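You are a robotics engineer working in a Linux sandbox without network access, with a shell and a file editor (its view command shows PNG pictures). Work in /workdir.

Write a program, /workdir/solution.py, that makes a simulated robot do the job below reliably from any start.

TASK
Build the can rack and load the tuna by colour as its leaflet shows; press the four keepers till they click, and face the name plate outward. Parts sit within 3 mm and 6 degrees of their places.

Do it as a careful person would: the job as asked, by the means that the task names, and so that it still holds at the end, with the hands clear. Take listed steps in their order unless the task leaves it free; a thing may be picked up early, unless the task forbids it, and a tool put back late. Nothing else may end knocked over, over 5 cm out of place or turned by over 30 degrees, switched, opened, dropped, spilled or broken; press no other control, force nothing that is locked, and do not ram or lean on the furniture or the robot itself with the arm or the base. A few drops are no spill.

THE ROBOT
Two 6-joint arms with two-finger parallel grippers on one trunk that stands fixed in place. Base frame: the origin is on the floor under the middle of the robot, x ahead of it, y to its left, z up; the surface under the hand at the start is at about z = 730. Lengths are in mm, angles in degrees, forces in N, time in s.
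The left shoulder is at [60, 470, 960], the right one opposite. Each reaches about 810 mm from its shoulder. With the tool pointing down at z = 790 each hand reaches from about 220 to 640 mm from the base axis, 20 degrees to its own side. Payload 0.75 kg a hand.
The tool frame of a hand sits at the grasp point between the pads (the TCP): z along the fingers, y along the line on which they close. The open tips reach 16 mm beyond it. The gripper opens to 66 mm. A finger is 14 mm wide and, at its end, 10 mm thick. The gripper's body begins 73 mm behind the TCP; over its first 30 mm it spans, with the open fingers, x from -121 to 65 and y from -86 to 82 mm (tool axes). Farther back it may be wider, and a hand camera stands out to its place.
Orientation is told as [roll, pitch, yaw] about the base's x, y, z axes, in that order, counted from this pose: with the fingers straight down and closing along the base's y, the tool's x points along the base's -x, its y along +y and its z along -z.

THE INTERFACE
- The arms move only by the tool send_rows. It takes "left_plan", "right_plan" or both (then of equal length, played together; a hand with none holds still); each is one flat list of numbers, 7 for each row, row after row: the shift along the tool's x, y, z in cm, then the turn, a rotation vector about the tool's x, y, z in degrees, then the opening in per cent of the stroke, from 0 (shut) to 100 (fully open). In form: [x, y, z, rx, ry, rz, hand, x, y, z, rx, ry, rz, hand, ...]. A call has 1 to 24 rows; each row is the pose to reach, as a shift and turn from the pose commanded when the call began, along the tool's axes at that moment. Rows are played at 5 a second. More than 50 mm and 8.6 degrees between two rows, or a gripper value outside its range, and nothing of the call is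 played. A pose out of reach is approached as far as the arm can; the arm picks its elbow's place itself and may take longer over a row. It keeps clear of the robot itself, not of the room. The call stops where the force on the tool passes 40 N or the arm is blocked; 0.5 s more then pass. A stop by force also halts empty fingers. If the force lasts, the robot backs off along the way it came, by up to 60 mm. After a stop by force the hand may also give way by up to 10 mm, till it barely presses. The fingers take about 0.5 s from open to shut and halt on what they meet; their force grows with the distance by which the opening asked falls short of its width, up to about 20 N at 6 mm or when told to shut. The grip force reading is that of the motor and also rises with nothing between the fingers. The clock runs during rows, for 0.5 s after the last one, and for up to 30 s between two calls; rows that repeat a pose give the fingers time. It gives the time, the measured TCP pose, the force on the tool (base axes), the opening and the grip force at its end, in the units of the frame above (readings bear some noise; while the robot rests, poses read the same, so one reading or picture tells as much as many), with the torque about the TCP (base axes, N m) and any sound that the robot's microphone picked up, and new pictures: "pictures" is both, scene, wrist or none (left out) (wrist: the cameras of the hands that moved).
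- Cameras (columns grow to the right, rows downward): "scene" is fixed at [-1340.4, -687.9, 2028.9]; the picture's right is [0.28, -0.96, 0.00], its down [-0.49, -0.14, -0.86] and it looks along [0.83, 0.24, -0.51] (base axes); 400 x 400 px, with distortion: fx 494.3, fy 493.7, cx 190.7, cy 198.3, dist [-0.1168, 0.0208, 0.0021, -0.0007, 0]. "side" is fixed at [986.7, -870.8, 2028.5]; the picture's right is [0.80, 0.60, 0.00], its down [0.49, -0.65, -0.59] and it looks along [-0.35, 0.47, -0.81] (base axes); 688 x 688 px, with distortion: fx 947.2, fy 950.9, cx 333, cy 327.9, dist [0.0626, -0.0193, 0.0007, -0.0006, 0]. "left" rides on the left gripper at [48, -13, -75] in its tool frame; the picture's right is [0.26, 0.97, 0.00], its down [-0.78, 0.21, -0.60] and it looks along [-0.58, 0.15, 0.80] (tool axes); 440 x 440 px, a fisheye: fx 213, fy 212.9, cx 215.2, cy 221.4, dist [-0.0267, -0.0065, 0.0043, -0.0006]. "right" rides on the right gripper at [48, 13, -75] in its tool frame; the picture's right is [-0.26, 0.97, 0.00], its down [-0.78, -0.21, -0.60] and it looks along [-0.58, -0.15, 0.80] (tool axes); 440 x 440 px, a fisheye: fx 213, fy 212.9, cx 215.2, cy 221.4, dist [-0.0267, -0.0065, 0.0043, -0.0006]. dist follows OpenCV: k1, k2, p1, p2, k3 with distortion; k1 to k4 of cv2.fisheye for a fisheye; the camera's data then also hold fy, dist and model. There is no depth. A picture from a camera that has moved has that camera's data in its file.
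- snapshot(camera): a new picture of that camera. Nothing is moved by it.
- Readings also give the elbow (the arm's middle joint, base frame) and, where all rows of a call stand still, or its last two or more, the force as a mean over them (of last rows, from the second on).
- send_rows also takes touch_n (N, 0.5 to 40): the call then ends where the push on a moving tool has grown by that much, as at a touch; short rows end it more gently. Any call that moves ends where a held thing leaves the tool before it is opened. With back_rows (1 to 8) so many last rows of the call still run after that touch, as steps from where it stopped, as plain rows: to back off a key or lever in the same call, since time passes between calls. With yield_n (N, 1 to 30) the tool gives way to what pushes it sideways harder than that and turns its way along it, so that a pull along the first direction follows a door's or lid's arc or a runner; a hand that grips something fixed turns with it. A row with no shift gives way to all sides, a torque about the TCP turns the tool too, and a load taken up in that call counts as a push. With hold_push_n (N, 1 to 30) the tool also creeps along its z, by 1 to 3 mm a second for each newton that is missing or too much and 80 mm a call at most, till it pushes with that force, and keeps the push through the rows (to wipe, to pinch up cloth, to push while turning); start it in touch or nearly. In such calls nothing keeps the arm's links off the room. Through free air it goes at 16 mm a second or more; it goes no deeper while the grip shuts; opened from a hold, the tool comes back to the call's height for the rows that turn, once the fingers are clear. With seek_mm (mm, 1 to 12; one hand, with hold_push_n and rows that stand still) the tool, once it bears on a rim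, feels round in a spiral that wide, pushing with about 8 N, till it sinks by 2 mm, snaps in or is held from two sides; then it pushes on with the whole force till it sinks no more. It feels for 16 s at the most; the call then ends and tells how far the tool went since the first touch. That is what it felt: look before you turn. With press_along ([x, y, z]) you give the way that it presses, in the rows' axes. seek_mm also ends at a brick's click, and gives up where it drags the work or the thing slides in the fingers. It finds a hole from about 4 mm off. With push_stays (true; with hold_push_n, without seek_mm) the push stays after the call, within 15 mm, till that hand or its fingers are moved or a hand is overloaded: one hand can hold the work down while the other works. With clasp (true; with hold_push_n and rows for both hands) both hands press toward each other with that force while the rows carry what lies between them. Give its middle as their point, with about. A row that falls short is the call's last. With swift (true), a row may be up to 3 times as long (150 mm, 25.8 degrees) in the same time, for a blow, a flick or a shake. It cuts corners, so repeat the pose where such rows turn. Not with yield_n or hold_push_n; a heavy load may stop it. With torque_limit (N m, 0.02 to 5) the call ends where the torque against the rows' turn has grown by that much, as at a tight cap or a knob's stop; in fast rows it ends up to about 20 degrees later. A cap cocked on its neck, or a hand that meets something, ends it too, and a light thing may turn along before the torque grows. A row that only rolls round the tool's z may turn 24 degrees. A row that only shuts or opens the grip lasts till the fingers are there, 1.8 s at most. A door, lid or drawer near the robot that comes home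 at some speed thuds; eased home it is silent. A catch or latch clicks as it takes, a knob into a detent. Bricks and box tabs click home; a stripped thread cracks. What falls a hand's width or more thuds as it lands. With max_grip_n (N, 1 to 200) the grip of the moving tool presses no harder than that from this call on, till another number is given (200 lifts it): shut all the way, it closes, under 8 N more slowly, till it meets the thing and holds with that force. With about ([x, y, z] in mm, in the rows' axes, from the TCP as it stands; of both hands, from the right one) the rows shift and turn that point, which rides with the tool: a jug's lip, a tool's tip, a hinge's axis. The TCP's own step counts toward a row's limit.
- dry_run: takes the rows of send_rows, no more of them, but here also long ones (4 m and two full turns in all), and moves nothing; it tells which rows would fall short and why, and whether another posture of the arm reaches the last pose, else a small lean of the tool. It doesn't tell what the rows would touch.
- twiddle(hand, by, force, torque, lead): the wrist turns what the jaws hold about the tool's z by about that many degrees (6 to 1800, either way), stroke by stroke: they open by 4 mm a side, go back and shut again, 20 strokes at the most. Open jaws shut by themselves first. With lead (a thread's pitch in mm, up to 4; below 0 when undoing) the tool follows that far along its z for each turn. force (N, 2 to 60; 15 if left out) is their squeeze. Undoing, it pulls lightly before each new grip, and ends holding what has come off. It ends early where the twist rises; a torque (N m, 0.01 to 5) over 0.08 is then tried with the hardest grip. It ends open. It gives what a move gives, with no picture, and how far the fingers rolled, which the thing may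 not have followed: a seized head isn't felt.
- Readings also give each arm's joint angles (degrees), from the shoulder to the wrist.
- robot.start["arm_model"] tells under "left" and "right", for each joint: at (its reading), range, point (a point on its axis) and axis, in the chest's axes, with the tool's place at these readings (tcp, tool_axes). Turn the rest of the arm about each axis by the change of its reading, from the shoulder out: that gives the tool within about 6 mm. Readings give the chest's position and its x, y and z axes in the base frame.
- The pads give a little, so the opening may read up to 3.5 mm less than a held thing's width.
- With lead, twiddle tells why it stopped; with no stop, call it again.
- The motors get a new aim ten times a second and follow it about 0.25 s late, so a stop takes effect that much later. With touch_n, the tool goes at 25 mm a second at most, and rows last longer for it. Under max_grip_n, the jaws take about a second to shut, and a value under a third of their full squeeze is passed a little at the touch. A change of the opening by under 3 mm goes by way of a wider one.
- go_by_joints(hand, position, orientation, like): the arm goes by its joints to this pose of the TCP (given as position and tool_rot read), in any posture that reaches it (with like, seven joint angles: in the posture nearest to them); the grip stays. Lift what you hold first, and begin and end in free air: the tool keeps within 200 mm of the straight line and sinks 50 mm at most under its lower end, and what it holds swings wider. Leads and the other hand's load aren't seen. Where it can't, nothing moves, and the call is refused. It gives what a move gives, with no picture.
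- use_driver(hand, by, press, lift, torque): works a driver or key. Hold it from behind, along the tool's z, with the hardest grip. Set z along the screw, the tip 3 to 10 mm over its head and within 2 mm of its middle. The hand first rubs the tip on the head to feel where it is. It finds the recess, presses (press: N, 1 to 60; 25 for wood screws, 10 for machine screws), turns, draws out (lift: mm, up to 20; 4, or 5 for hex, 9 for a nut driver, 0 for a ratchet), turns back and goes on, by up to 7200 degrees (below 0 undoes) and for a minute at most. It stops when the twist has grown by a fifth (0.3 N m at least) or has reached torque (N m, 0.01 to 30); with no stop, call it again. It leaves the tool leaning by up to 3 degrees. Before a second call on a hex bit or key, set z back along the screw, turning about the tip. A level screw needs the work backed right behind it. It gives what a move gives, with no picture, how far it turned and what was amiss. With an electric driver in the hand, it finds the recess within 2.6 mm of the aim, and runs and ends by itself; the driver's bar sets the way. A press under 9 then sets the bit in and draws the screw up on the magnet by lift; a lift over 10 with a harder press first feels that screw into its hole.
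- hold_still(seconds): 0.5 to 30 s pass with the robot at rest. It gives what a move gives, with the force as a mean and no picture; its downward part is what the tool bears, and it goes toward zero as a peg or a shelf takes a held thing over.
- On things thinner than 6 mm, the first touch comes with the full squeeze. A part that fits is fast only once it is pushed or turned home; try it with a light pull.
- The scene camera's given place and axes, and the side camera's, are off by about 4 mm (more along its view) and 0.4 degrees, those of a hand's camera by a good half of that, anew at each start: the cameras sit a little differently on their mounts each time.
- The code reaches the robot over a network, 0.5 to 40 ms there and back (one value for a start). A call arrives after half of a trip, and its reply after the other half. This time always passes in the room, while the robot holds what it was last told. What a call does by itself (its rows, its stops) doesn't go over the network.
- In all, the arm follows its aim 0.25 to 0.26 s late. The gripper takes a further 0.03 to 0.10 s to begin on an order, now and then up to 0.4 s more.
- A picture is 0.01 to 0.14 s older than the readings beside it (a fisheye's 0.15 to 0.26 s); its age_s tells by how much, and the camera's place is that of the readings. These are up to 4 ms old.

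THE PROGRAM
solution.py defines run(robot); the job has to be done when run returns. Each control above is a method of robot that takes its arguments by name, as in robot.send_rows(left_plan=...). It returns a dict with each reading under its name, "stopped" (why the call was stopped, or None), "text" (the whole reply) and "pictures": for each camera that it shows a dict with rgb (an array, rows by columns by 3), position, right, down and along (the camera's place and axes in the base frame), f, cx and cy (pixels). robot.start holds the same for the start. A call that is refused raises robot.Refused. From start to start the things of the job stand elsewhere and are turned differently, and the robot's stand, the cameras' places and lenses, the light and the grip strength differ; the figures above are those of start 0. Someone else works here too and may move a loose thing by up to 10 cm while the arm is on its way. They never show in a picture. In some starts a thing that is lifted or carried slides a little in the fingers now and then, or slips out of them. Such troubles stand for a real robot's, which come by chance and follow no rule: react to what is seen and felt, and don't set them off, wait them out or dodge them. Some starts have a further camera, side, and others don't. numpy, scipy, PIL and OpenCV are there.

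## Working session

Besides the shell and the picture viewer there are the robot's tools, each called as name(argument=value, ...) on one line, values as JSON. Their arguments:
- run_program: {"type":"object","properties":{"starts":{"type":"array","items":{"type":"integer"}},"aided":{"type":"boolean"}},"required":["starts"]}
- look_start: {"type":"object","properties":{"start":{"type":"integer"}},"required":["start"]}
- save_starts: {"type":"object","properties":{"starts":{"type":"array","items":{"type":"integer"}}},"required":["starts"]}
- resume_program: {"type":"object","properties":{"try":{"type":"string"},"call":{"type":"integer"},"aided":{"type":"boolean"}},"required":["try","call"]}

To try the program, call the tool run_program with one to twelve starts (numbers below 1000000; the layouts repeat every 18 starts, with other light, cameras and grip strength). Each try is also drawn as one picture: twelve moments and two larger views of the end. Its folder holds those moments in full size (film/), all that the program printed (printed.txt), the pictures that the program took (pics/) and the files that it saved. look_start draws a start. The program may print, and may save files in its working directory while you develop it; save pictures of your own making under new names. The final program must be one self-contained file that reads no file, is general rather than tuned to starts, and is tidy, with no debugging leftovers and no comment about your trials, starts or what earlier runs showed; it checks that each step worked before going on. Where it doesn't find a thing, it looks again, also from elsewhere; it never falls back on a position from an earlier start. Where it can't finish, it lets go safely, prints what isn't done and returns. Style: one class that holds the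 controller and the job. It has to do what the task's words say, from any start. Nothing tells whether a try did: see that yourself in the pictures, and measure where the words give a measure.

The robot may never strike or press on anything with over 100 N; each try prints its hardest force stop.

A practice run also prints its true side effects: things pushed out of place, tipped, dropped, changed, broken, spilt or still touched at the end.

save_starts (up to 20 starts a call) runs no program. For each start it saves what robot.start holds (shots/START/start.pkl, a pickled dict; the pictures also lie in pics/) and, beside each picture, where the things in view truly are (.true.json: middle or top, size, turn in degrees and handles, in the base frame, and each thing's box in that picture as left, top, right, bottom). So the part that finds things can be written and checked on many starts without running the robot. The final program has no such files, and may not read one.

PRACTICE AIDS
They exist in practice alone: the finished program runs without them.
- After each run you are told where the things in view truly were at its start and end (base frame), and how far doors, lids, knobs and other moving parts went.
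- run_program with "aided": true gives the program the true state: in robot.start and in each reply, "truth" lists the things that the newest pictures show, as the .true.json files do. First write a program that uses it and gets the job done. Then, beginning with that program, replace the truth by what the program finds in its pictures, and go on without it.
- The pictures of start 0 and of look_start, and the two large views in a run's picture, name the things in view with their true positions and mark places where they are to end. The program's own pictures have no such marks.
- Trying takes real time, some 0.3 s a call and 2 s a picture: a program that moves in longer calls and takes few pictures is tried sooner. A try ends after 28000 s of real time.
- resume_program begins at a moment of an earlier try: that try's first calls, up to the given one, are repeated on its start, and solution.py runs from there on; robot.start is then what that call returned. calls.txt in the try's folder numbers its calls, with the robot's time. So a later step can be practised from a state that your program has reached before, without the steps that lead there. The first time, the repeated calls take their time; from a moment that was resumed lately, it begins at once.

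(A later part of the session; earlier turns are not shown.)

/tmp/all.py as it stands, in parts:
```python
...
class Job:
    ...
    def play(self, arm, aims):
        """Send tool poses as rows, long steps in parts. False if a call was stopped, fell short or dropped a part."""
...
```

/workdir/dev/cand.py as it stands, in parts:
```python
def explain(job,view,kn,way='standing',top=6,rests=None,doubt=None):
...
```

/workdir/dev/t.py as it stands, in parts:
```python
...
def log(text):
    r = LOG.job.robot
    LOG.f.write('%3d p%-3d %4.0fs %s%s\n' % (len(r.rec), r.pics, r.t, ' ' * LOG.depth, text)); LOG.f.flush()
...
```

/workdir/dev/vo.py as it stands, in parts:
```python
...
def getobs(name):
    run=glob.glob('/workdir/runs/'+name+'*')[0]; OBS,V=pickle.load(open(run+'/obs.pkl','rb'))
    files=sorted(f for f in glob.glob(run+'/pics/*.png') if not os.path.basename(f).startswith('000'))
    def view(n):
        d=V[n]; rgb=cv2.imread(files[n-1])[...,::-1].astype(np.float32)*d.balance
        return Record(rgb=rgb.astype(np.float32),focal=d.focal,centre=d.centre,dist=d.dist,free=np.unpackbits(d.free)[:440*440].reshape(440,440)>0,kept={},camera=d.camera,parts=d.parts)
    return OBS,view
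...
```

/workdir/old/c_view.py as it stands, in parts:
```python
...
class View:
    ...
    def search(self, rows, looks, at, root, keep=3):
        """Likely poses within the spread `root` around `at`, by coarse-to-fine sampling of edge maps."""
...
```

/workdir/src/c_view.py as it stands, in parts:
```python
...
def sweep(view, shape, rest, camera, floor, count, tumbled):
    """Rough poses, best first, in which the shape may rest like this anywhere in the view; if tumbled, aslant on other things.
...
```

```bash
cd /workdir; cp -r src old/src014; for d in runs/014_*; do cp -r $d/pics $d/p; done; du -sh runs/014_start108; ls runs/014_start108 | head -30; sed -i "s#/pics/\*.png#/p/*.png#" dev/vo.py; for s in 108 109 110 112 114 116 120 124; do python dev/lg.py 014_start$s; done
```

```text
163M	runs/014_start108
calls.txt
end.pkl
film
film.png
log.txt
obs.pkl
p
pics
printed.txt
rec.pkl
solution.py
state00.pkl
state01.pkl
state02.pkl
state03.pkl
state04.pkl
state05.pkl
state06.pkl
tart108 ooooooo 19:0sid PHTs 58:1sid PTs 78:2rod PHTs 112:3rod PHTs 148:4rod PHTmms 184:5rod PTsms 209:6ke IPHTssssTsmsmsmsDsIPHHcTmsmssmmmsTsmsssDsIPHHTssmssTsmsssDsIPHTssmssTsmsmsmsDsIPHTssmsmsTssmsmsDsIPHDs
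tart109 ooooooooooooooo 35:0sid PHTs 67:1sid PTmTmDsIoNIooooooooPcgIooooooNIooooooooooooooooooooNINIooNIooNIooooooooPcgINIooooooooPcgININIooPcgINIoPcgIooooPcgIoooPcgIPcgI
tart110 ooooooo 19:0sid PHTs 54:1sid PTs 75:2rod PTs 95:3rod PTs 113:4rod PTs 133:5rod PTsmsmmsm 159:6ke IPTm*s 185:7ke IIPT*s 208:8ke PT*s 233:9ke IPT*s 255:10pl PTs 274:11ca PTs 293:12ca PTs 313:13ca PTs 333:14ca PTs 354:15ca PTs 374:16ca PTs 394:17ca PTs 416:18ca PTsm
tart112 ooooooo 19:0sid PHTs 58:1sid PTs 77:2rod PHTs 113:3rod PTs 136:4rod PTs 159:5rod PLOSElIPTs 191:6ke IPHTsss*sm 232:7ke IPTmmsmmsmmmsmmmmsmTmmsmmsmmmsmmsmDsIPcgIPHHTm*s 359:8ke IPHTmsmm*s 401:9ke NINININIININININININIINININININIooooooooooooIoooooooNIoooooooooooIoooooooooooooooooooIooooooooooooooooooNIoIooooIoo
tart114 ooooooo 19:0sid PHTs 53:1sid PTs 72:2rod PTs 92:3rod PTs 111:4rod PTs 130:5rod PTs 151:6ke IPHT*s 186:7ke IPTm*s 212:8ke IPHTsm*mmms 254:9ke IPT*s 277:10pl PTs 296:11ca PTms 315:12ca PgIPHgHgDsIPHTs 398:13ca PTs 419:14ca PTs 440:15ca PTmTmsm 479:16ca PgIPTsm 508:17ca PTs 530:18ca PTs
tart116 ooooooo 19:0sid PHTs 56:1sid PTms 75:2rod PTs 97:3rod PTss 121:4rod PTs 138:5rod PTss 166:6ke IPTmllTmss*s 195:7ke IPTs*s 220:8ke IIPHTm*s 262:9ke IPlgINIPcgIPcgIPcgIPHHT*s 341:10pl PTmms 360:11ca PTsm 377:12ca PTs 397:13ca PTs 420:14ca PTss 443:15ca PTs 460:16ca PTs 480:17ca PTsm 499:18ca PTs
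tart120 ooooooooooooooooo 40:0sid PHTs 77:1sid PTsc 97:2rod PHTss 139:3rod PTs 159:4rod PTs 182:5rod PTs 203:6ke IIPHTm*sm 240:7ke PTs*s 260:8ke IPlgIPlgIPlgIPHTmDsIPTmmm*sm!ssss*s 386:9ke NININIoooooooooooooIIooooooNININININININIININININININININININIoNIIooooooooooINIINIooooooooooooooooooooooooIsss
tart124 ooooooo 19:0sid PH!Ts 52:1sid PcgININIooNIooooooPcgIoPcgIooooooooNIooooNIooooPcgINIooPcgIooooooooooNINIoooooooooPcgIoPcgIoooooooNIoooooooooooPcgIooPcgIooooPcgIooo
```

```bash
cd /workdir; rm -rf runs/014_*/pics_tmp; df -h /workdir | tail -1; python dev/lg.py 014_start108 209 300 -h | cut -c1-130 | head -75
```

```text
/dev/vda        252G  3.0G   79G   4% /
209/77 check L rod20 0.80 @(0.6 0.1 0.4)(0 0 -0.1) errP (0.7 -0.2 0.4) tilt 30
209/77 judge L rod20 OK
209/77 fill #6ke
209/77 plan -> [R(26 0 8) c2.7 p22.0, L(0 0 3) c4.6 p16, L(0 0 3) c6.2 p22.0]
209/77 inspect ke17
211/78 forget ke17
211/78 disc ke -> [ke25] (603 -340 751)0.75
211/78 plan -> [R(26 0 8) c2.3 p22.0, L(0 0 3) c4.9 p16, L(0 0 3) c6.2 p22.0]
211/78 pick R(26 0 8) c2.3 p22.0
213/79 check R ke25 0.80
215/80 check R ke25 0.79
217/81 check R ke25 0.85
218/81 grab ke25 R(26 0 8) c2.3 p22.0 -> True width 11.7
220/82 check R ke25 0.95 held (0.1 0.1 -0.1 0.2 -0.3 0.5)
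220/82 plan -> [R(25 0 5) c0 p, L(0 0 3) c4.8 p16, L(0 0 3) c6.2 p22.0]
220/82 hand_over ke25 L(0 0 3) c4.8 p16
223/83 check R ke25 0.92 held (0.2 0.1 0.2 0.5 -0.1 0.4)
225/84 check L ke25 0.67 held (0.1 0.1 0.1 0.5 -0.3 0.5)
227/85 check L ke25 0.73 held (1.3 0.1 -2.0 0 1.3 0)
228/85 grab ke25 L(0 0 3) c4.8 p16 -> True width 17.5
232/86 check L ke25 0.78 held (-0.1 -0.1 -0.7 0.2 -0.2 -0.5)
232/86 plan -> [L(-1 -0 1) c0 p, L(-1 -0 1) c7.8 p6.0]
232/86 put ke25 #6ke L(-1 -0 1) c7.8 p6.0
234/87 check L ke25 0.77 held (-0.1 -0.1 -0.5 0.3 -0.1 -0.6) @(-1.3 0.1 33.3)(-1.5 -1.3 -3.1)
236/88 check L ke25 0.71 held (-0.3 -0.2 -1.2 0.8 -1.5 -1.1) @(1.5 1.6 17.9)(-1.7 -3.1 -2.5)
238/89 check L ke25 0.70 held (-0.4 -0.3 -1.3 1.1 -1.5 -1.0) @(0.9 -0.7 20.9)(-1.9 -2.0 -3.3)
240/90 check L ke25 0.74 held (-0.5 -0.3 -1.3 1.2 -1.7 -1.0) @(1.1 1.4 16.1)(-2.4 -1.7 -2.8)
241/90 seat L [2] -> True left (1.7 -5.0 13.9)F(-3 4 10) push 3
242/91 check L ke25 0.71 held (-0.4 -0.3 -1.3 1.2 -1.7 -1.0) @(2.0 -3.4 14.1)(-3.0 -3.0 -3.7)
244/92 check L ke25 0.71 held (-0.4 -0.3 -1.3 1.2 -1.6 -1.0) @(-0.4 -0.2 16.1)(-1.6 -1.3 -3.1)
245/92 seat L [2] -> True left (2.6 -2.6 12.7)F(-3 2 10) push 3
246/93 check L ke25 0.72 held (-0.4 -0.3 -1.2 1.2 -1.6 -1.0) @(2.9 -1.9 13.8)(-2.9 -2.8 -3.1)
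248/94 check L ke25 0.70 held (-0.5 -0.3 -1.2 1.2 -1.5 -1.0) @(-0.4 -2.6 17.1)(-1.7 -1.6 -3.2)
249/94 seat L [2] -> True left (2.7 -3.2 13.2)F(-7 7 11) push 3
250/95 check L ke25 0.75 held (-0.4 -0.3 -1.2 1.2 -1.5 -1.0) @(2.9 -3.3 14.1)(-2.7 -2.9 -3.1)
252/96 check L ke25 0.70 held (-0.4 -0.3 -1.3 1.2 -1.6 -1.0) @(0.7 0.1 15.0)(-1.4 -1.4 -3.3)
253/96 seat L [2] -> True left (1.7 -3.0 11.9)F(-1 0 8) push 3
254/97 check L ke25 0.68 held (-0.5 -0.3 -1.3 1.2 -1.6 -1.0) @(2.5 -0.6 11.5)(-3.1 -2.8 -3.0)
255/97 plan -> [L(-2 -0 0) c0 p, L(-2 -0 0) c4.0 p22.0]
255/97 put ke25 #6ke L(-2 -0 0) c4.0 p22.0
257/98 check L ke25 0.74 held (-0.4 -0.3 -1.3 1.2 -1.5 -1.0) @(-1.4 -1.7 31.8)(-1.7 -1.7 -3.1)
259/99 check L ke25 0.77 held (0.5 -0.3 0 1.2 0.8 -0.8) @(0.8 -0.7 13.1)(-1.7 0.7 -3.5)
261/100 check L ke25 0.64 held (0.6 -0.4 0.1 1.3 1.1 -0.9) @(0.8 -0.2 13.1)(-1.7 -1.1 -2.9)
263/101 check L ke25 0.62 held (0.5 -0.3 0 1.3 1.0 -0.9) @(0.5 -0.3 15.6)(-1.8 -1.6 -3.0)
264/101 seat L [2] -> True left (-0.2 -4.5 10.1)F(-2 3 7) push 3
265/102 check L ke25 0.61 held (0.4 -0.4 0 1.2 0.9 -0.9) @(-0.3 -3.9 10.3)(-2.8 -2.8 -3.3) MISSside22 MISSrod23 MISSrod19
267/103 check L ke25 0.63 held (0.4 -0.4 0 1.2 0.8 -1.0) @(-1.2 2.8 16.4)(-1.8 -1.8 -2.6)
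269/104 check L ke25 0.59 held (0.3 -0.3 -1.0 1.3 -1.0 -1.0) @(-1.7 1.6 16.8)(-1.8 -3.4 -2.9)
270/104 seat L [2] -> True left (1.5 -3.1 11.6)F(-4 2 9) push 3
271/105 check L ke25 0.72 held (0 -0.3 -1.0 1.2 -1.1 -1.0) @(1.2 -3.1 11.5)(-3.0 -3.1 -3.3) MISSside22 MISSrod23 MISSrod19
273/106 check L ke25 0.70 held (0.1 -0.3 -1.1 1.3 -1.3 -1.0) @(0.5 1.0 18.0)(-1.9 -1.7 -3.2)
275/107 check L ke25 0.68 held (0.1 -0.3 -1.1 1.3 -1.3 -1.0) @(-0.1 0.5 16.2)(-1.7 -1.6 -3.0)
276/107 seat L [2] -> True left (0.9 -7.6 14.1)F(-4 3 11) push 3
277/108 check L ke25 0.59 held (0 -0.3 -1.2 1.3 -1.3 -1.0) @(1.0 -7.9 14.3)(-3.0 -3.4 -3.4) MISSside22 MISSrod23 MISSrod19
279/109 check L ke25 0.66 held (0 -0.3 -1.2 1.2 -1.3 -1.0) @(1.5 -0.5 14.5)(-1.7 -1.5 -3.1)
280/109 seat L [2] -> True left (2.0 -3.6 13.8)F(-7 8 11) push 3
281/110 check L ke25 0.70 held (0 -0.3 -1.2 1.2 -1.4 -1.0) @(2.8 -1.4 13.9)(-3.1 -3.4 -3.3)
282/110 set_down ke25
286/110 seat L [1] -> True left (-0.9 -2.7 2.1)F(-5 3 6) push 1
289/110 inspect ke25
292/111 forget ke25
292/111 disc ke -> [ke26] (588 72 752)0.79
292/111 plan -> [L(0 0 3) c8.2 p22.0, R(28 1 6) c3.6 p16, L(0 0 3) c3.2 p16, L(0 0 3) c6.6 p22.0]
292/111 pick L(0 0 3) c8.2 p22.0
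294/112 check L ke26 0.87
296/113 check L ke26 0.85
298/114 check L ke26 0.83
299/114 grab ke26 L(0 0 3) c8.2 p22.0 -> True width 17.7
```

```bash
cd /workdir; K=1 S=1.6 W=2 python dev/vo.py 014_start108 90:keeper 91:side22 105:side22 108:keeper
```

```text
90 keeper25 share 0.74 seen 111 merit 0.74 [-0.   0.1  0.  -0.3 -0.1  0. ] sig [0.4 0.7 1.  1.1 0.6 1. ]
91 side22 share 0.57 seen 246 merit 0.52 [-1.1 -0.5 -0.1 -0.  -0.   0.5] sig [0.4 0.5 0.6 0.3 0.3 0.3]
105 side22 share 0.31 seen 264 merit 0.26 [-1.5 -0.2 -0.1 -0.   0.1  0.3] sig [0.4 0.4 0.6 0.3 0.3 0.3]
108 keeper25 share 0.59 seen 108 merit 0.59 [-0.   0.1 -0.1  0.  -0.  -0.1] sig [0.3 0.7 0.8 1.  0.5 0.8]
108 keeper25 share 0.64 seen 108 merit 0.64 [-0.1  0.1 -0.3 -0.1 -0.1 -0.1] sig [1.  3.  3.  5.9 1.8 1.7]
108 keeper25 share 0.63 seen 108 merit 0.63 [-0.   0.2 -0.4 -0.2 -0.1 -0.4] sig [ 2.3  6.9  7.  19.4  5.7  5.1]
```

View /workdir/v/a.png

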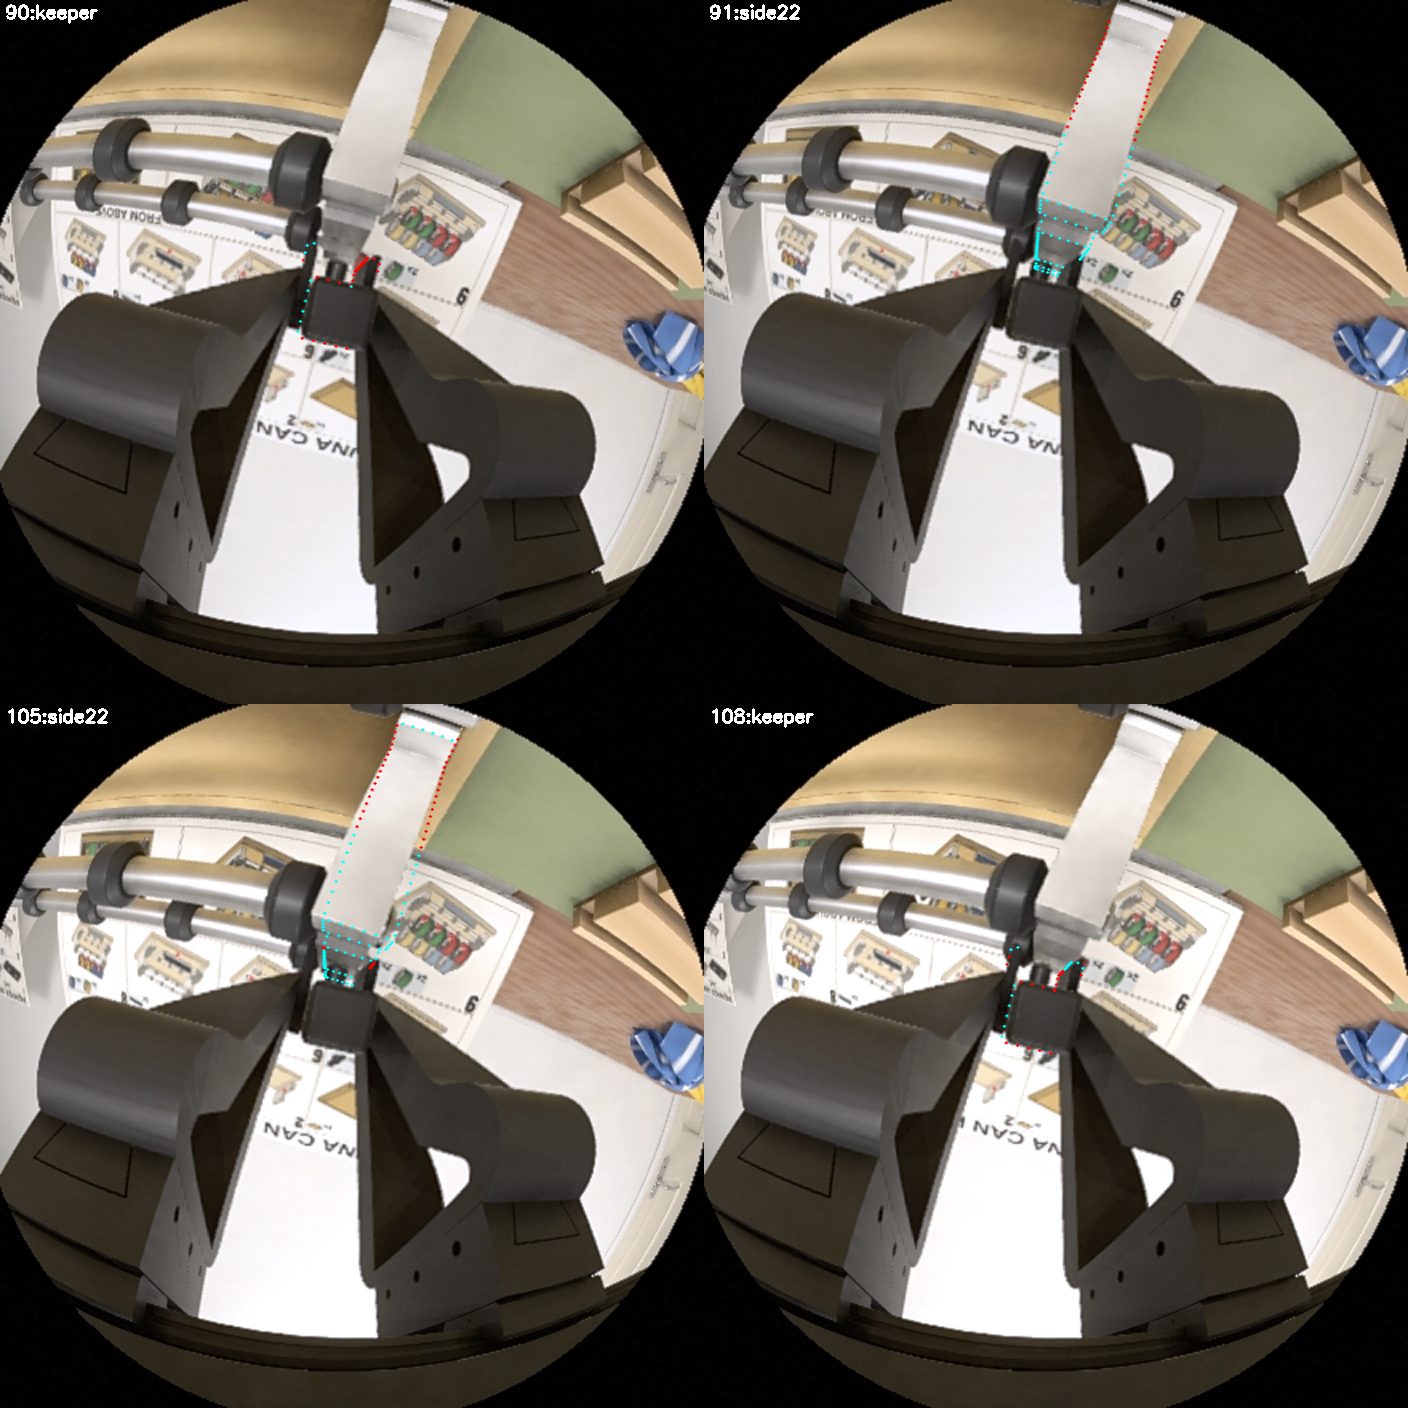

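```bash
cd /workdir; cat > dev/ke.py <<'E'
import sys,glob,re
for f in sorted(g for a in sys.argv[2:] for g in glob.glob('/workdir/runs/'+a+'*/log.txt')):
    on=False; out=''; last=''; n=0
    for l in open(f):
        w=l.split()
        if len(w)<4: continue
        if w[3]=='put':
            if out: print(out[:210])
            on=sys.argv[1] in w[4]; out=''
            if on: m=re.search(r'(#\d+)\w+ (\w)\[(.*?)\](\(.*?\)) c(\S+) play(\S+)',l); out='%s %s %s %s%s%s c%s p%s:'%(f.split('/')[3][-3:],w[0],*m.groups()); last=''; n=0
        elif on and w[3]=='check' and 'vs place' in l: last=re.search(r'vs place (\(.*?\))(\(.*?\))',l)
        elif on and w[3]=='seat':
            m=re.search(r'left \((\S+) (\S+) (\S+)\).*push (\d+)',l)
            if not n and last: out+=' ang'+last[2]
            n+=1; out+=' %s%.0f'%('|%s>'%last[1].split()[1] if int(m[4])<6 and last else '>',float(m[3]))
        elif on and 'snap' in l: out+='*'
        elif on and 'pop' in l: out+='POP'
        elif w[3] in('plan','fill'): on=False
    if out: print(out[:210])
E
python dev/ke.py keeper 012 014
```

```text
rt0 397 #6 L(1 0 6)(-0.9 0.0 -0.5) c11.1 p22: ang(-0.9 -0.5 -1.8) |-0.9>12 |-1.5>7* >1
rt0 428 #7 R(1 0 4)(-0.5 -0.0 -0.9) c0.9 p22:* ang(0.1 -0.0 -0.1) |-0.5>1
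rt0 483 #8 R(0 0 3)(-0.7 -0.0 -0.7) c11.8 p22: ang(-0.0 -0.2 -0.1) |-0.4>11* |-0.6>-0
rt0 546 #9 R(-2 0 3)(0.0 0.0 -1.0) c0.9 p22:* ang(-0.1 -0.2 -0.0) |-0.4>-0
t10 217 #6 L(-0 -0 2)(-0.5 -0.0 -0.9) c1.5 p22: ang(0.1 0.2 0.2) |2.3>8 |1.0>-0* >-1
t10 247 #7 R(-1 0 3)(-0.2 -0.0 -1.0) c1.1 p22:* ang(0.4 -0.3 0.4) |1.4>-0
t10 291 #8 L(-0 0 2)(-0.5 -0.0 -0.9) c1.3 p22:* ang(0.1 -0.2 -0.1) |-0.8>-1
t10 314 #9 R(-0 -0 3)(-0.2 -0.0 -1.0) c0.9 p22:* ang(0.4 0.1 0.1) |0.7>1
rt5 205 #6 L(1 -0 2)(-0.7 -0.0 -0.7) c1.3 p22:* ang(-0.1 0.1 -0.0) |0.2>1
rt5 226 #7 R(1 -0 3)(-0.2 -0.0 -1.0) c0.8 p22:* ang(0.2 -0.0 -0.3) |0.1>0
rt5 271 #8 L(-0 -0 2)(-0.7 -0.0 -0.7) c1.7 p22: ang(-0.3 -0.0 -0.1) |-0.7>1* >0POP
rt9 184 #6 L(1 -0 1)(-0.9 0.0 -0.5) c5.8 p6:* ang(0.1 0.2 0.3) |-0.2>1
rt9 208 #7 R(1 -0 2)(-0.3 -0.0 -1.0) c0.8 p22:* ang(-0.1 0.4 0.1) |0.5>1
rt9 228 #8 R(0 -0 2)(-0.5 0.0 -0.9) c1.5 p22:* ang(-0.2 -0.3 0.1) |-0.5>-0
rt9 280 #9 R(-1 0 3)(-0.0 0.0 -1.0) c0.8 p22:* ang(0.4 -0.2 -0.2) |-0.5>-0
108 232 #6 L(-1 -0 1)(-0.8 0.0 -0.5) c7.8 p6.0: ang(-2.4 -1.7 -2.8) |1.4>14 |-0.2>13 |-2.6>13 |0.1>12
108 255 #6 L(-2 -0 0)(-0.8 0.0 -0.5) c4.0 p22.0: ang(-1.8 -1.6 -3.0) |-0.3>10 |1.6>12 |0.5>14 |-0.5>14 |-1.4>2
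108 326 #6 L(-2 -0 2)(-0.9 0.0 -0.5) c4.2 p22.0: ang(-1.9 -1.6 -2.9) |0.2>10 |-2.2>13 |0.6>13 |-3.5>12
108 356 #6 L(-2 -0 3)(-0.9 0.0 -0.5) c3.4 p22.0: ang(-2.3 -2.1 -3.0) |0.3>11 |-1.3>10 |-1.3>13 |0.4>11 |0.0>2
108 435 #6 L(0 -0 3)(-0.9 0.0 -0.5) c4.1 p22.0: ang(-2.1 -1.9 -2.9) |0.4>11 |-0.4>10 |-1.3>13 |-0.3>10
108 461 #6 L(0 -0 3)(-0.9 0.0 -0.5) c3.6 p22.0: ang(-1.5 -1.4 -3.2) |0.7>11 |-1.4>14 |-1.9>14 |-0.5>14 |-2.1>5
108 516 #6 L(-1 0 0)(-0.8 0.0 -0.5) c7.9 p6.0: ang(-2.1 -1.8 -3.1) |0.6>13 |0.1>10 |-1.1>14 |-0.7>12
108 539 #6 L(-1 -0 1)(-0.9 0.0 -0.5) c3.8 p22.0: ang(-2.2 -1.7 -3.0) |-0.7>11 |0.5>13 |0.3>12 |-0.2>10 |0.1>1
108 592 #6 L(-0 0 2)(-0.9 0.0 -0.5) c3.4 p22.0: ang(-1.4 -1.3 -1.4) |-0.6>12 |-2.0>10 |-0.0>15 |0.5>9
108 616 #6 L(-0 -0 2)(-0.9 0.0 -0.5) c2.9 p22.0: ang(-1.2 -0.9 -1.5) |0.5>13 |-0.8>10 |-2.2>12 |1.0>11 |-0.3>3
110 171 #6 R(1 0 5)(-0.7 -0.0 -0.7) c2.4 p22.0:* ang(1.2 -1.0 0.9) |-1.2>-1
110 198 #7 R(-1 0 1)(-0.0 0.0 -1.0) c-1.1 p22.0:* ang(0.1 -0.2 -0.1) |-0.4>-1
110 220 #8 R(1 0 3)(-0.5 -0.0 -0.9) c-0.7 p22.0:* ang(0.1 0.1 0.0) |1.0>-1
110 245 #9 R(1 -0 4)(-0.5 -0.0 -0.9) c-0.8 p22.0:* ang(0.4 -0.3 0.1) |1.0>-0
112 215 #6 L(-2 0 3)(-0.9 0.0 -0.5) c-0.1 p22.0: ang(0.6 -1.2 0.4) |1.7>11 |-0.5>3 >2* >1
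112 244 #7 R(-1 0 2)(-0.3 0.0 -1.0) c1.2 p22.0: ang(1.1 -1.6 0.4) |-0.1>8 |1.4>8 |-0.7>9 |0.9>9
112 272 #7 R(-1 0 3)(-0.3 0.0 -1.0) c1.8 p22.0: ang(1.9 -3.5 0.3) |0.5>9 |0.2>11 |-0.2>9 |-0.3>12 |4.0>0
112 345 #7 R(-0 0 3)(-0.5 -0.0 -0.9) c-0.8 p22.0:* ang(-0.1 -0.2 0.0) |-0.1>2
112 387 #8 L(-0 -0 2)(-0.9 0.0 -0.5) c3.6 p6.0: ang(-0.1 -0.5 0.1) |-1.3>10* |-0.5>2
114 174 #6 L(0 -0 3)(-0.7 -0.0 -0.7) c-0.3 p22.0:* ang(0.1 0.2 0.1) |1.4>1
114 197 #7 R(-0 0 1)(-0.3 -0.0 -1.0) c-0.8 p22.0:* ang(0.0 0.0 0.0) |-0.9>0
114 234 #8 L(-1 -0 3)(-0.7 -0.0 -0.7) c-0.1 p22.0: ang(-0.2 -0.2 0.0) |0.3>9* |0.8>0
114 265 #9 R(-1 0 2)(-0.0 -0.0 -1.0) c-1.2 p22.0:* ang(-0.2 -0.2 0.3) |1.0>-1
116 175 #6 R(-1 0 3)(-0.7 0.0 -0.7) c1.9 p22.0:
116 181 #6 R(-0 0 3)(-0.7 0.0 -0.7) c2.4 p22.0: ang(1.2 -1.0 1.1) |0.3>2 >1* >-0
116 207 #7 R(-1 0 3)(-0.0 -0.0 -1.0) c-0.9 p22.0: ang(-0.1 -0.6 -0.1) |1.1>-0* >-1
116 252 #8 L(-0 0 2)(-0.7 -0.0 -0.7) c-0.7 p22.0:* ang(-0.3 -0.0 0.3) |-0.7>1
116 331 #9 R(1 0 2)(0.0 0.0 -1.0) c-1.1 p22.0:* ang(-0.1 0.1 0.1) |0.8>0
120 230 #6 L(1 -0 3)(-0.9 0.0 -0.5) c0.1 p22.0:* ang(0.3 -0.4 0.1) |-0.4>2
120 249 #7 R(-0 -0 3)(-0.2 -0.0 -1.0) c0.8 p22.0: ang(1.1 -1.3 -0.0) |0.6>3* >1
120 308 #8 L(-1 -0 2)(-0.9 0.0 -0.5) c0.1 p22.0: ang(0.2 -1.5 0.7) |-1.1>1
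120 336 #8 L(7 -0 11)(-0.5 0.0 -0.9) c-0.9 p22.0:* ang(0.2 -0.1 0.2) |1.1>-0POP >6 >8 >9 >2* >5
```

```bash
cd /workdir; python dev/lg.py 014_start112 232 272 -h | cut -c1-150 | head -40; K=2 S=1.6 W=2 python dev/vo.py 014_start112 95:keeper 96:side 96:keeper 96:rod | cut -c1-120
```

```text
232/82 check L ke30 0.75 @(-0.8 -1.1 0.8)(0.3 0.2 -0.7)
232/82 judge L ke30 OK
232/82 fill #7ke
232/82 plan -> [R(0 0 3) c3.2 p6.0, R(0 0 3) c3.0 p22.0]
232/82 inspect ke15
234/83 forget ke15
234/83 disc ke -> [ke31] (616 -274 751)0.86
234/83 plan -> [R(0 0 3) c2.8 p6.0, R(0 0 3) c3.0 p22.0]
234/83 pick R(0 0 3) c2.8 p6.0
236/84 check R ke31 0.85
239/85 check R ke31 0.88
241/86 check R ke31 0.82
242/86 grab ke31 R(0 0 3) c2.8 p6.0 -> True width 17.5
244/87 check R ke31 0.92 held (0.9 0.2 -0.2 0.2 -0.1 0.0)
244/87 plan -> [R(-1 0 2) c0 p, R(-1 0 2) c1.2 p22.0]
244/87 put ke31 #7ke R(-1 0 2) c1.2 p22.0
249/88 check R ke31 0.83 held (0.8 0.1 -0.1 0.2 -0.3 0.1) @(-2.5 -0.7 32.5)(1.0 -2.2 0.5) MISSside25
251/89 check R ke31 0.87 held (0.8 0.1 -0.1 0.1 -0.3 0.1) @(-0.7 -0.1 15.1)(1.1 -1.6 0.4) MISSside25
252/89 seat R [2] -> True left (0.8 -0.8 8.4)F(-4 -2 1) push 3
253/90 check R ke31 0.85 held (0.8 0.1 0.1 0.1 -0.3 0.1) @(1.0 -0.7 8.4)(1.3 -2.3 -0.2) MISSside25
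255/91 check R ke31 0.84 held (0.8 0.1 0 0.1 -0.3 0.1) @(-0.9 1.4 16.0)(1.1 -1.7 0.4) MISSside25
256/91 seat R [2] -> True left (2.2 -0.4 8.3)F(9 4 5) push 3
257/92 check R ke31 0.82 held (0.9 0.1 0 0.1 -0.2 0.1) @(2.1 -0.1 8.5)(1.3 -2.7 -0.1) MISSside25
259/93 check R ke31 0.88 held (0.9 0.1 0 0.1 -0.1 0.1) @(-1.4 -1.4 11.4)(0.8 -1.4 0.3) MISSside25
261/94 check R ke31 0.86 held (0.8 0.1 0 0.1 -0.1 0.1) @(0 -0.7 15.0)(1.0 -1.7 0.4) MISSside25
262/94 seat R [2] -> True left (1.7 -0.1 8.6)F(1 2 2) push 3
263/95 check R ke31 0.86 held (0.9 0.1 0.1 0.1 -0.1 0.1) @(2.3 -0.6 8.7)(1.4 -2.5 0.3) MISSside25
265/96 check R ke31 0.83 held (0.9 0.1 0.1 0.1 -0.2 0.1) @(1.6 1.9 14.1)(1.3 -1.9 0.4) MISSside25
267/97 check R ke31 0.85 held (0.9 0.1 0.1 0.1 0 0.1) @(-2.1 -0.1 12.3)(0.5 -1.0 0.6) MISSside25
269/98 check R ke31 0.78 held (0.9 0.2 0.1 0.1 -0.1 0.1) @(1.3 0.9 11.8)(1.0 -2.1 0.0) MISSside25
270/98 seat R [2] -> True left (2.0 -0.8 8.9)F(5 3 2) push 3
271/99 check R ke31 0.87 held (0.9 0.2 0.1 0.1 -0.1 0.1) @(3.0 -0.6 8.9)(1.4 -2.5 -0.1) MISSside25
272/99 plan -> [R(-1 0 3) c0 p, R(-1 0 3) c1.8 p22.0]
272/99 put ke31 #7ke R(-1 0 3) c1.8 p22.0
95 keeper31 share 0.86 seen 215 merit 0.86 [-0.  -0.1  0.  -0.  -0.   0. ] sig [0.3 0.5 0.6 1.  0.6 0.3]
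96 side24 share 0.57 seen 114 merit 0.57 [-0.1 -0.1  0.1  0.1 -0.  -0. ] sig [0.6 0.5 0.6 0.4 0.4 0.4]
96 side25 share 0.08 seen 73 merit 0.08 [ 0.  -0.1  0.  -0.   0.   0. ] sig [0.7 0.8 0.6 0.5 0.4 0.4]
96 keeper31 share 0.83 seen 228 merit 0.83 [-0.  -0.   0.   0.1 -0.  -0. ] sig [0.3 0.5 0.6 1.  0.6 0.3]
96 rod26 share 0.80 seen 249 merit 0.79 [ 0.3 -0.3  0.6 -0.   0.1  0.1] sig [0.4 0.4 0.6 1.5 0.4 0.4]
96 rod23 share 0.67 seen 84 merit 0.67 [ 0.1 -0.2  0.1  0.   0.   0.1] sig [0.5 0.3 0.6 1.5 0.5 0.4]
96 rod27 share 0.00 seen 0 merit 0.00 [0. 0. 0. 0. 0. 0.] sig [0.7 0.7 0.7 1.5 0.6 0.6]
96 rod29 share 0.64 seen 36 merit 0.64 [-0.2  0.2 -0.   0.   0.   0.1] sig [0.9 0.9 0.8 1.5 0.6 0.6]
```

View /workdir/v/a.png

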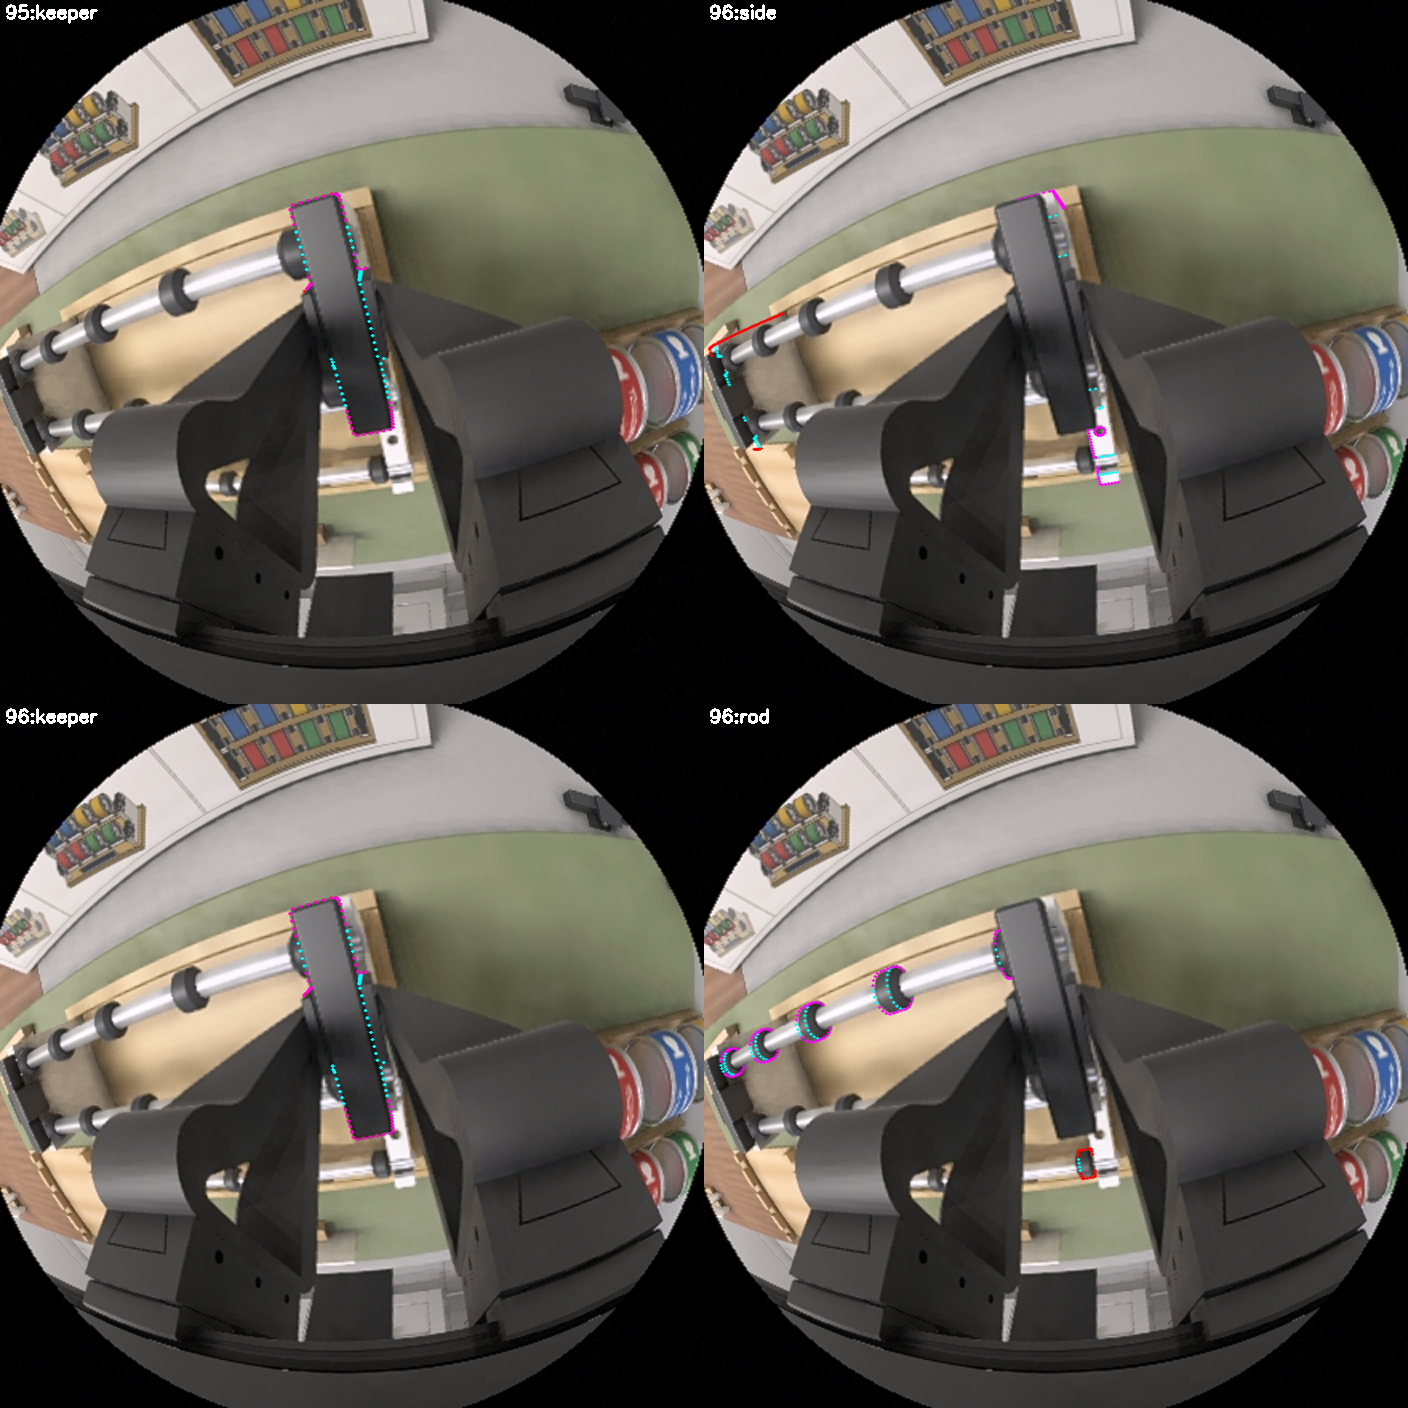

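```bash
cd /workdir
python dev/lg.py 014_start112 401 420 | cut -c1-150 | head -24; python dev/lg.py 014_start120 0 40 | grep disc | cut -c1-190;  python dev/lg.py 014_start120 386 392 | cut -c1-150 | head -12; python dev/lg.py 014_start112 0 20 | grep "disc ke" | cut -c1-190
```

```text
401/147 check L ke34 0.60 @(0.5 0.2 0.7)(-0.5 -0.1 -0.8)
401/147 judge L ke34 OK
401/147 fill #9ke
401/147 plan
401/147 inspect ke18
403/148 forget ke18
403/148 disc ke -> [ke35] (445 -457 752)0.58
403/148 plan
403/148 inspect ke19
405/149 forget ke19
407/150 forget ke19
407/150 disc ke -> [ke36] (415 -457 740)0.79
407/150 forget ke19
407/150 plan
407/150 inspect ke20
409/151 forget ke20
409/151 disc ke -> [ke37] (734 -372 737)0.78
409/151 plan
409/151 inspect ke22
411/152 forget ke22
413/153 forget ke22
413/153 disc ke -> [ke38, ke39] (544 -457 739)0.84 (646 -457 751)0.63
413/153 plan -> [R(25 -3 6) c3.0 p22.0, L(27 -2 6) c3.4 p16, R(0 0 3) c3.9 p16, R(0 0 3) c0.8 p22.0]
413/153 inspect ke39
9/3 disc can -> [can11, can12] green(416 -246 778)0.83 green(417 -432 778)0.79
9/3 disc can -> [can6, can7, can8, can9] yellow(526 -246 779)1.00 red(526 -308 779)1.00 red(416 -370 779)0.97 blue(416 -308 779)0.98 blue(529 -370 779
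9/3 disc ke -> [ke13] (609 -424 754)0.64
11/4 disc can -> [can14] yellow(526 -432 779)0.88
13/5 disc ke -> [ke15, ke16, ke17] (693 -303 751)0.78 (643 -241 752)0.80 (738 -439 742)0.67
17/7 disc rod -> [rod18, rod19] (520 223 759)0.82 (480 223 759)0.77
17/7 disc side -> [side20] (607 223 746)0.80
19/8 disc rod -> [rod21, rod22] (401 223 759)0.79 (441 223 759)0.64
28/12 disc ke -> [ke23] (691 -305 754)0.72
36/16 disc side -> [side24] (660 222 746)0.66
386/136 fill #9ke
386/136 plan
386/136 inspect ke16
388/137 forget ke16
388/137 disc ke -> [ke32] (643 -239 754)0.77
388/137 plan
388/137 inspect ke32
390/138 forget ke32
390/138 disc ke -> [ke33] (643 -239 754)0.76
390/138 plan
390/138 inspect ke33
392/139 forget ke33
9/3 disc ke -> [ke14, ke15, ke16] (694 -467 742)0.79 (616 -281 754)0.66 (715 -374 755)0.51 [9s cpu]
11/4 disc ke -> [ke18, ke19] (442 -469 752)0.60 (527 -462 739)0.63
13/5 disc ke -> [ke20, ke21, ke22] (733 -381 739)0.82 (546 -509 742)0.60 (545 -470 752)0.52
```

```bash
cd /workdir; python dev/lg.py 014_start124 19 66 | cut -c1-200; grep '!!' runs/014_start124/log.txt
```

```text
19/8 disc rod -> [rod23, rod24] (406 241 759)0.73 (445 240 759)0.65
19/8 fill #0side
19/8 plan -> [L(39 0 70) c8.1 p22.0, R(14 0 60) c5.8 p16, R(14 0 60) c1.3 p22.0]
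19/8 pick L(39 0 70) c8.1 p22.0
21/9 check L side21 0.82 errP (2.0 -0.5 0.6) tilt 0
23/10 check L side21 0.84 errP (2.2 -0.7 0.6) tilt 0
24/10 grab side21 L(39 0 70) c8.1 p22.0 -> True width 11.7
26/11 check L side21 0.89 errP (2.4 -1.0 0.3) tilt 6
26/11 plan -> [L(40 0 70) c0 p, R(14 0 60) c5.8 p16, R(14 0 60) c1.3 p22.0]
26/11 hand_over side21 R(14 0 60) c5.8 p16
27/11 !! send_rows None ['heard: thud']
29/12 check L side21 0.79 errP (1.1 -0.5 0.8) tilt 90
32/13 check R side21 0.76 errP (4.4 1.2 1.9) tilt 90
35/14 check R side21 0.72 errP (3.9 1.2 2.1) tilt 89
36/14 grab side21 R(14 0 60) c5.8 p16 -> True width 11.6
42/15 check R side21 0.74 errP (3.8 0.1 2.0) tilt 89
42/15 plan -> [R(14 -0 60) c0 p, R(14 -0 60) c-0.8 p22.0]
42/15 put side21 #0side R(14 -0 60) c-0.8 p22.0
44/16 check R side21 0.68 @(-0.1 0.4 32.2)(0.3 0.2 0.3) errP (2.0 0.1 -0.3) tilt 0
46/17 check R side21 0.73 @(-3.0 0.1 19.4)(0.1 2.7 -0.1) errP (2.0 0 -0.2) tilt 3
47/17 seat R [5] -> True left (1.2 -1.0 0.3)F(3 -0 6) push 4
48/18 check R side21 0.63 @(1.7 -0.9 0.2)(0.1 -0.4 -0.3) errP (1.3 -0.1 -0.3) tilt 0
52/19 check R side21 0.81 @(1.9 -1.4 -0.9)(0.1 -0.3 -0.3) errP (1.6 -0.6 -0.4) tilt 0
52/19 judge R side21 OK
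52/19 fill #1side
52/19 plan -> [L(14 0 60) c8.3 p22.0, L(14 0 60) c1.0 p22.0]
52/19 pick L(14 0 60) c8.3 p22.0
54/20 check L side22 -> False share 0.62 errP (96.7 52.4 29.3) tilt 74
55/20 grab side22 L(14 0 60) c8.3 p22.0 -> False width 34.0
55/20 inspect side22
57/21 forget side22
57/21 disc side -> [side25] (609 195 751)0.68
57/21 plan
57/21 inspect side25
59/22 forget side25
61/23 forget side25
61/23 disc side -> [side26] (610 194 749)0.57
61/23 plan
61/23 inspect side26
63/24 forget side26
65/25 forget side26
65/25 disc side -> [side27] (611 195 748)0.58
65/25 look_over (-110, 0) 35 0 [side] lying
 27 p11   110s   !! send_rows None ['heard: thud']
```

```bash
cd /workdir; ls runs/014_start124/film; sed -n 24,30p runs/014_start124/calls.txt | cut -c1-200; S=1.2 W=4 python dev/vo.py 014_start124 9 10 11 12 20 21 22 24 >/dev/null
```

```text
00_0s.png
01_34s.png
02_99s.png
03_137s.png
04_209s.png
05_286s.png
06_406s.png
07_513s.png
08_731s.png
09_914s.png
10_1205s.png
11_1302s.png
24 102.6 s send_rows
25 104.2 s send_rows
26 104.2 s snapshot
27 110.3 s send_rows
28 113.8 s send_rows
29 113.9 s snapshot
30 120.0 s send_rows
```

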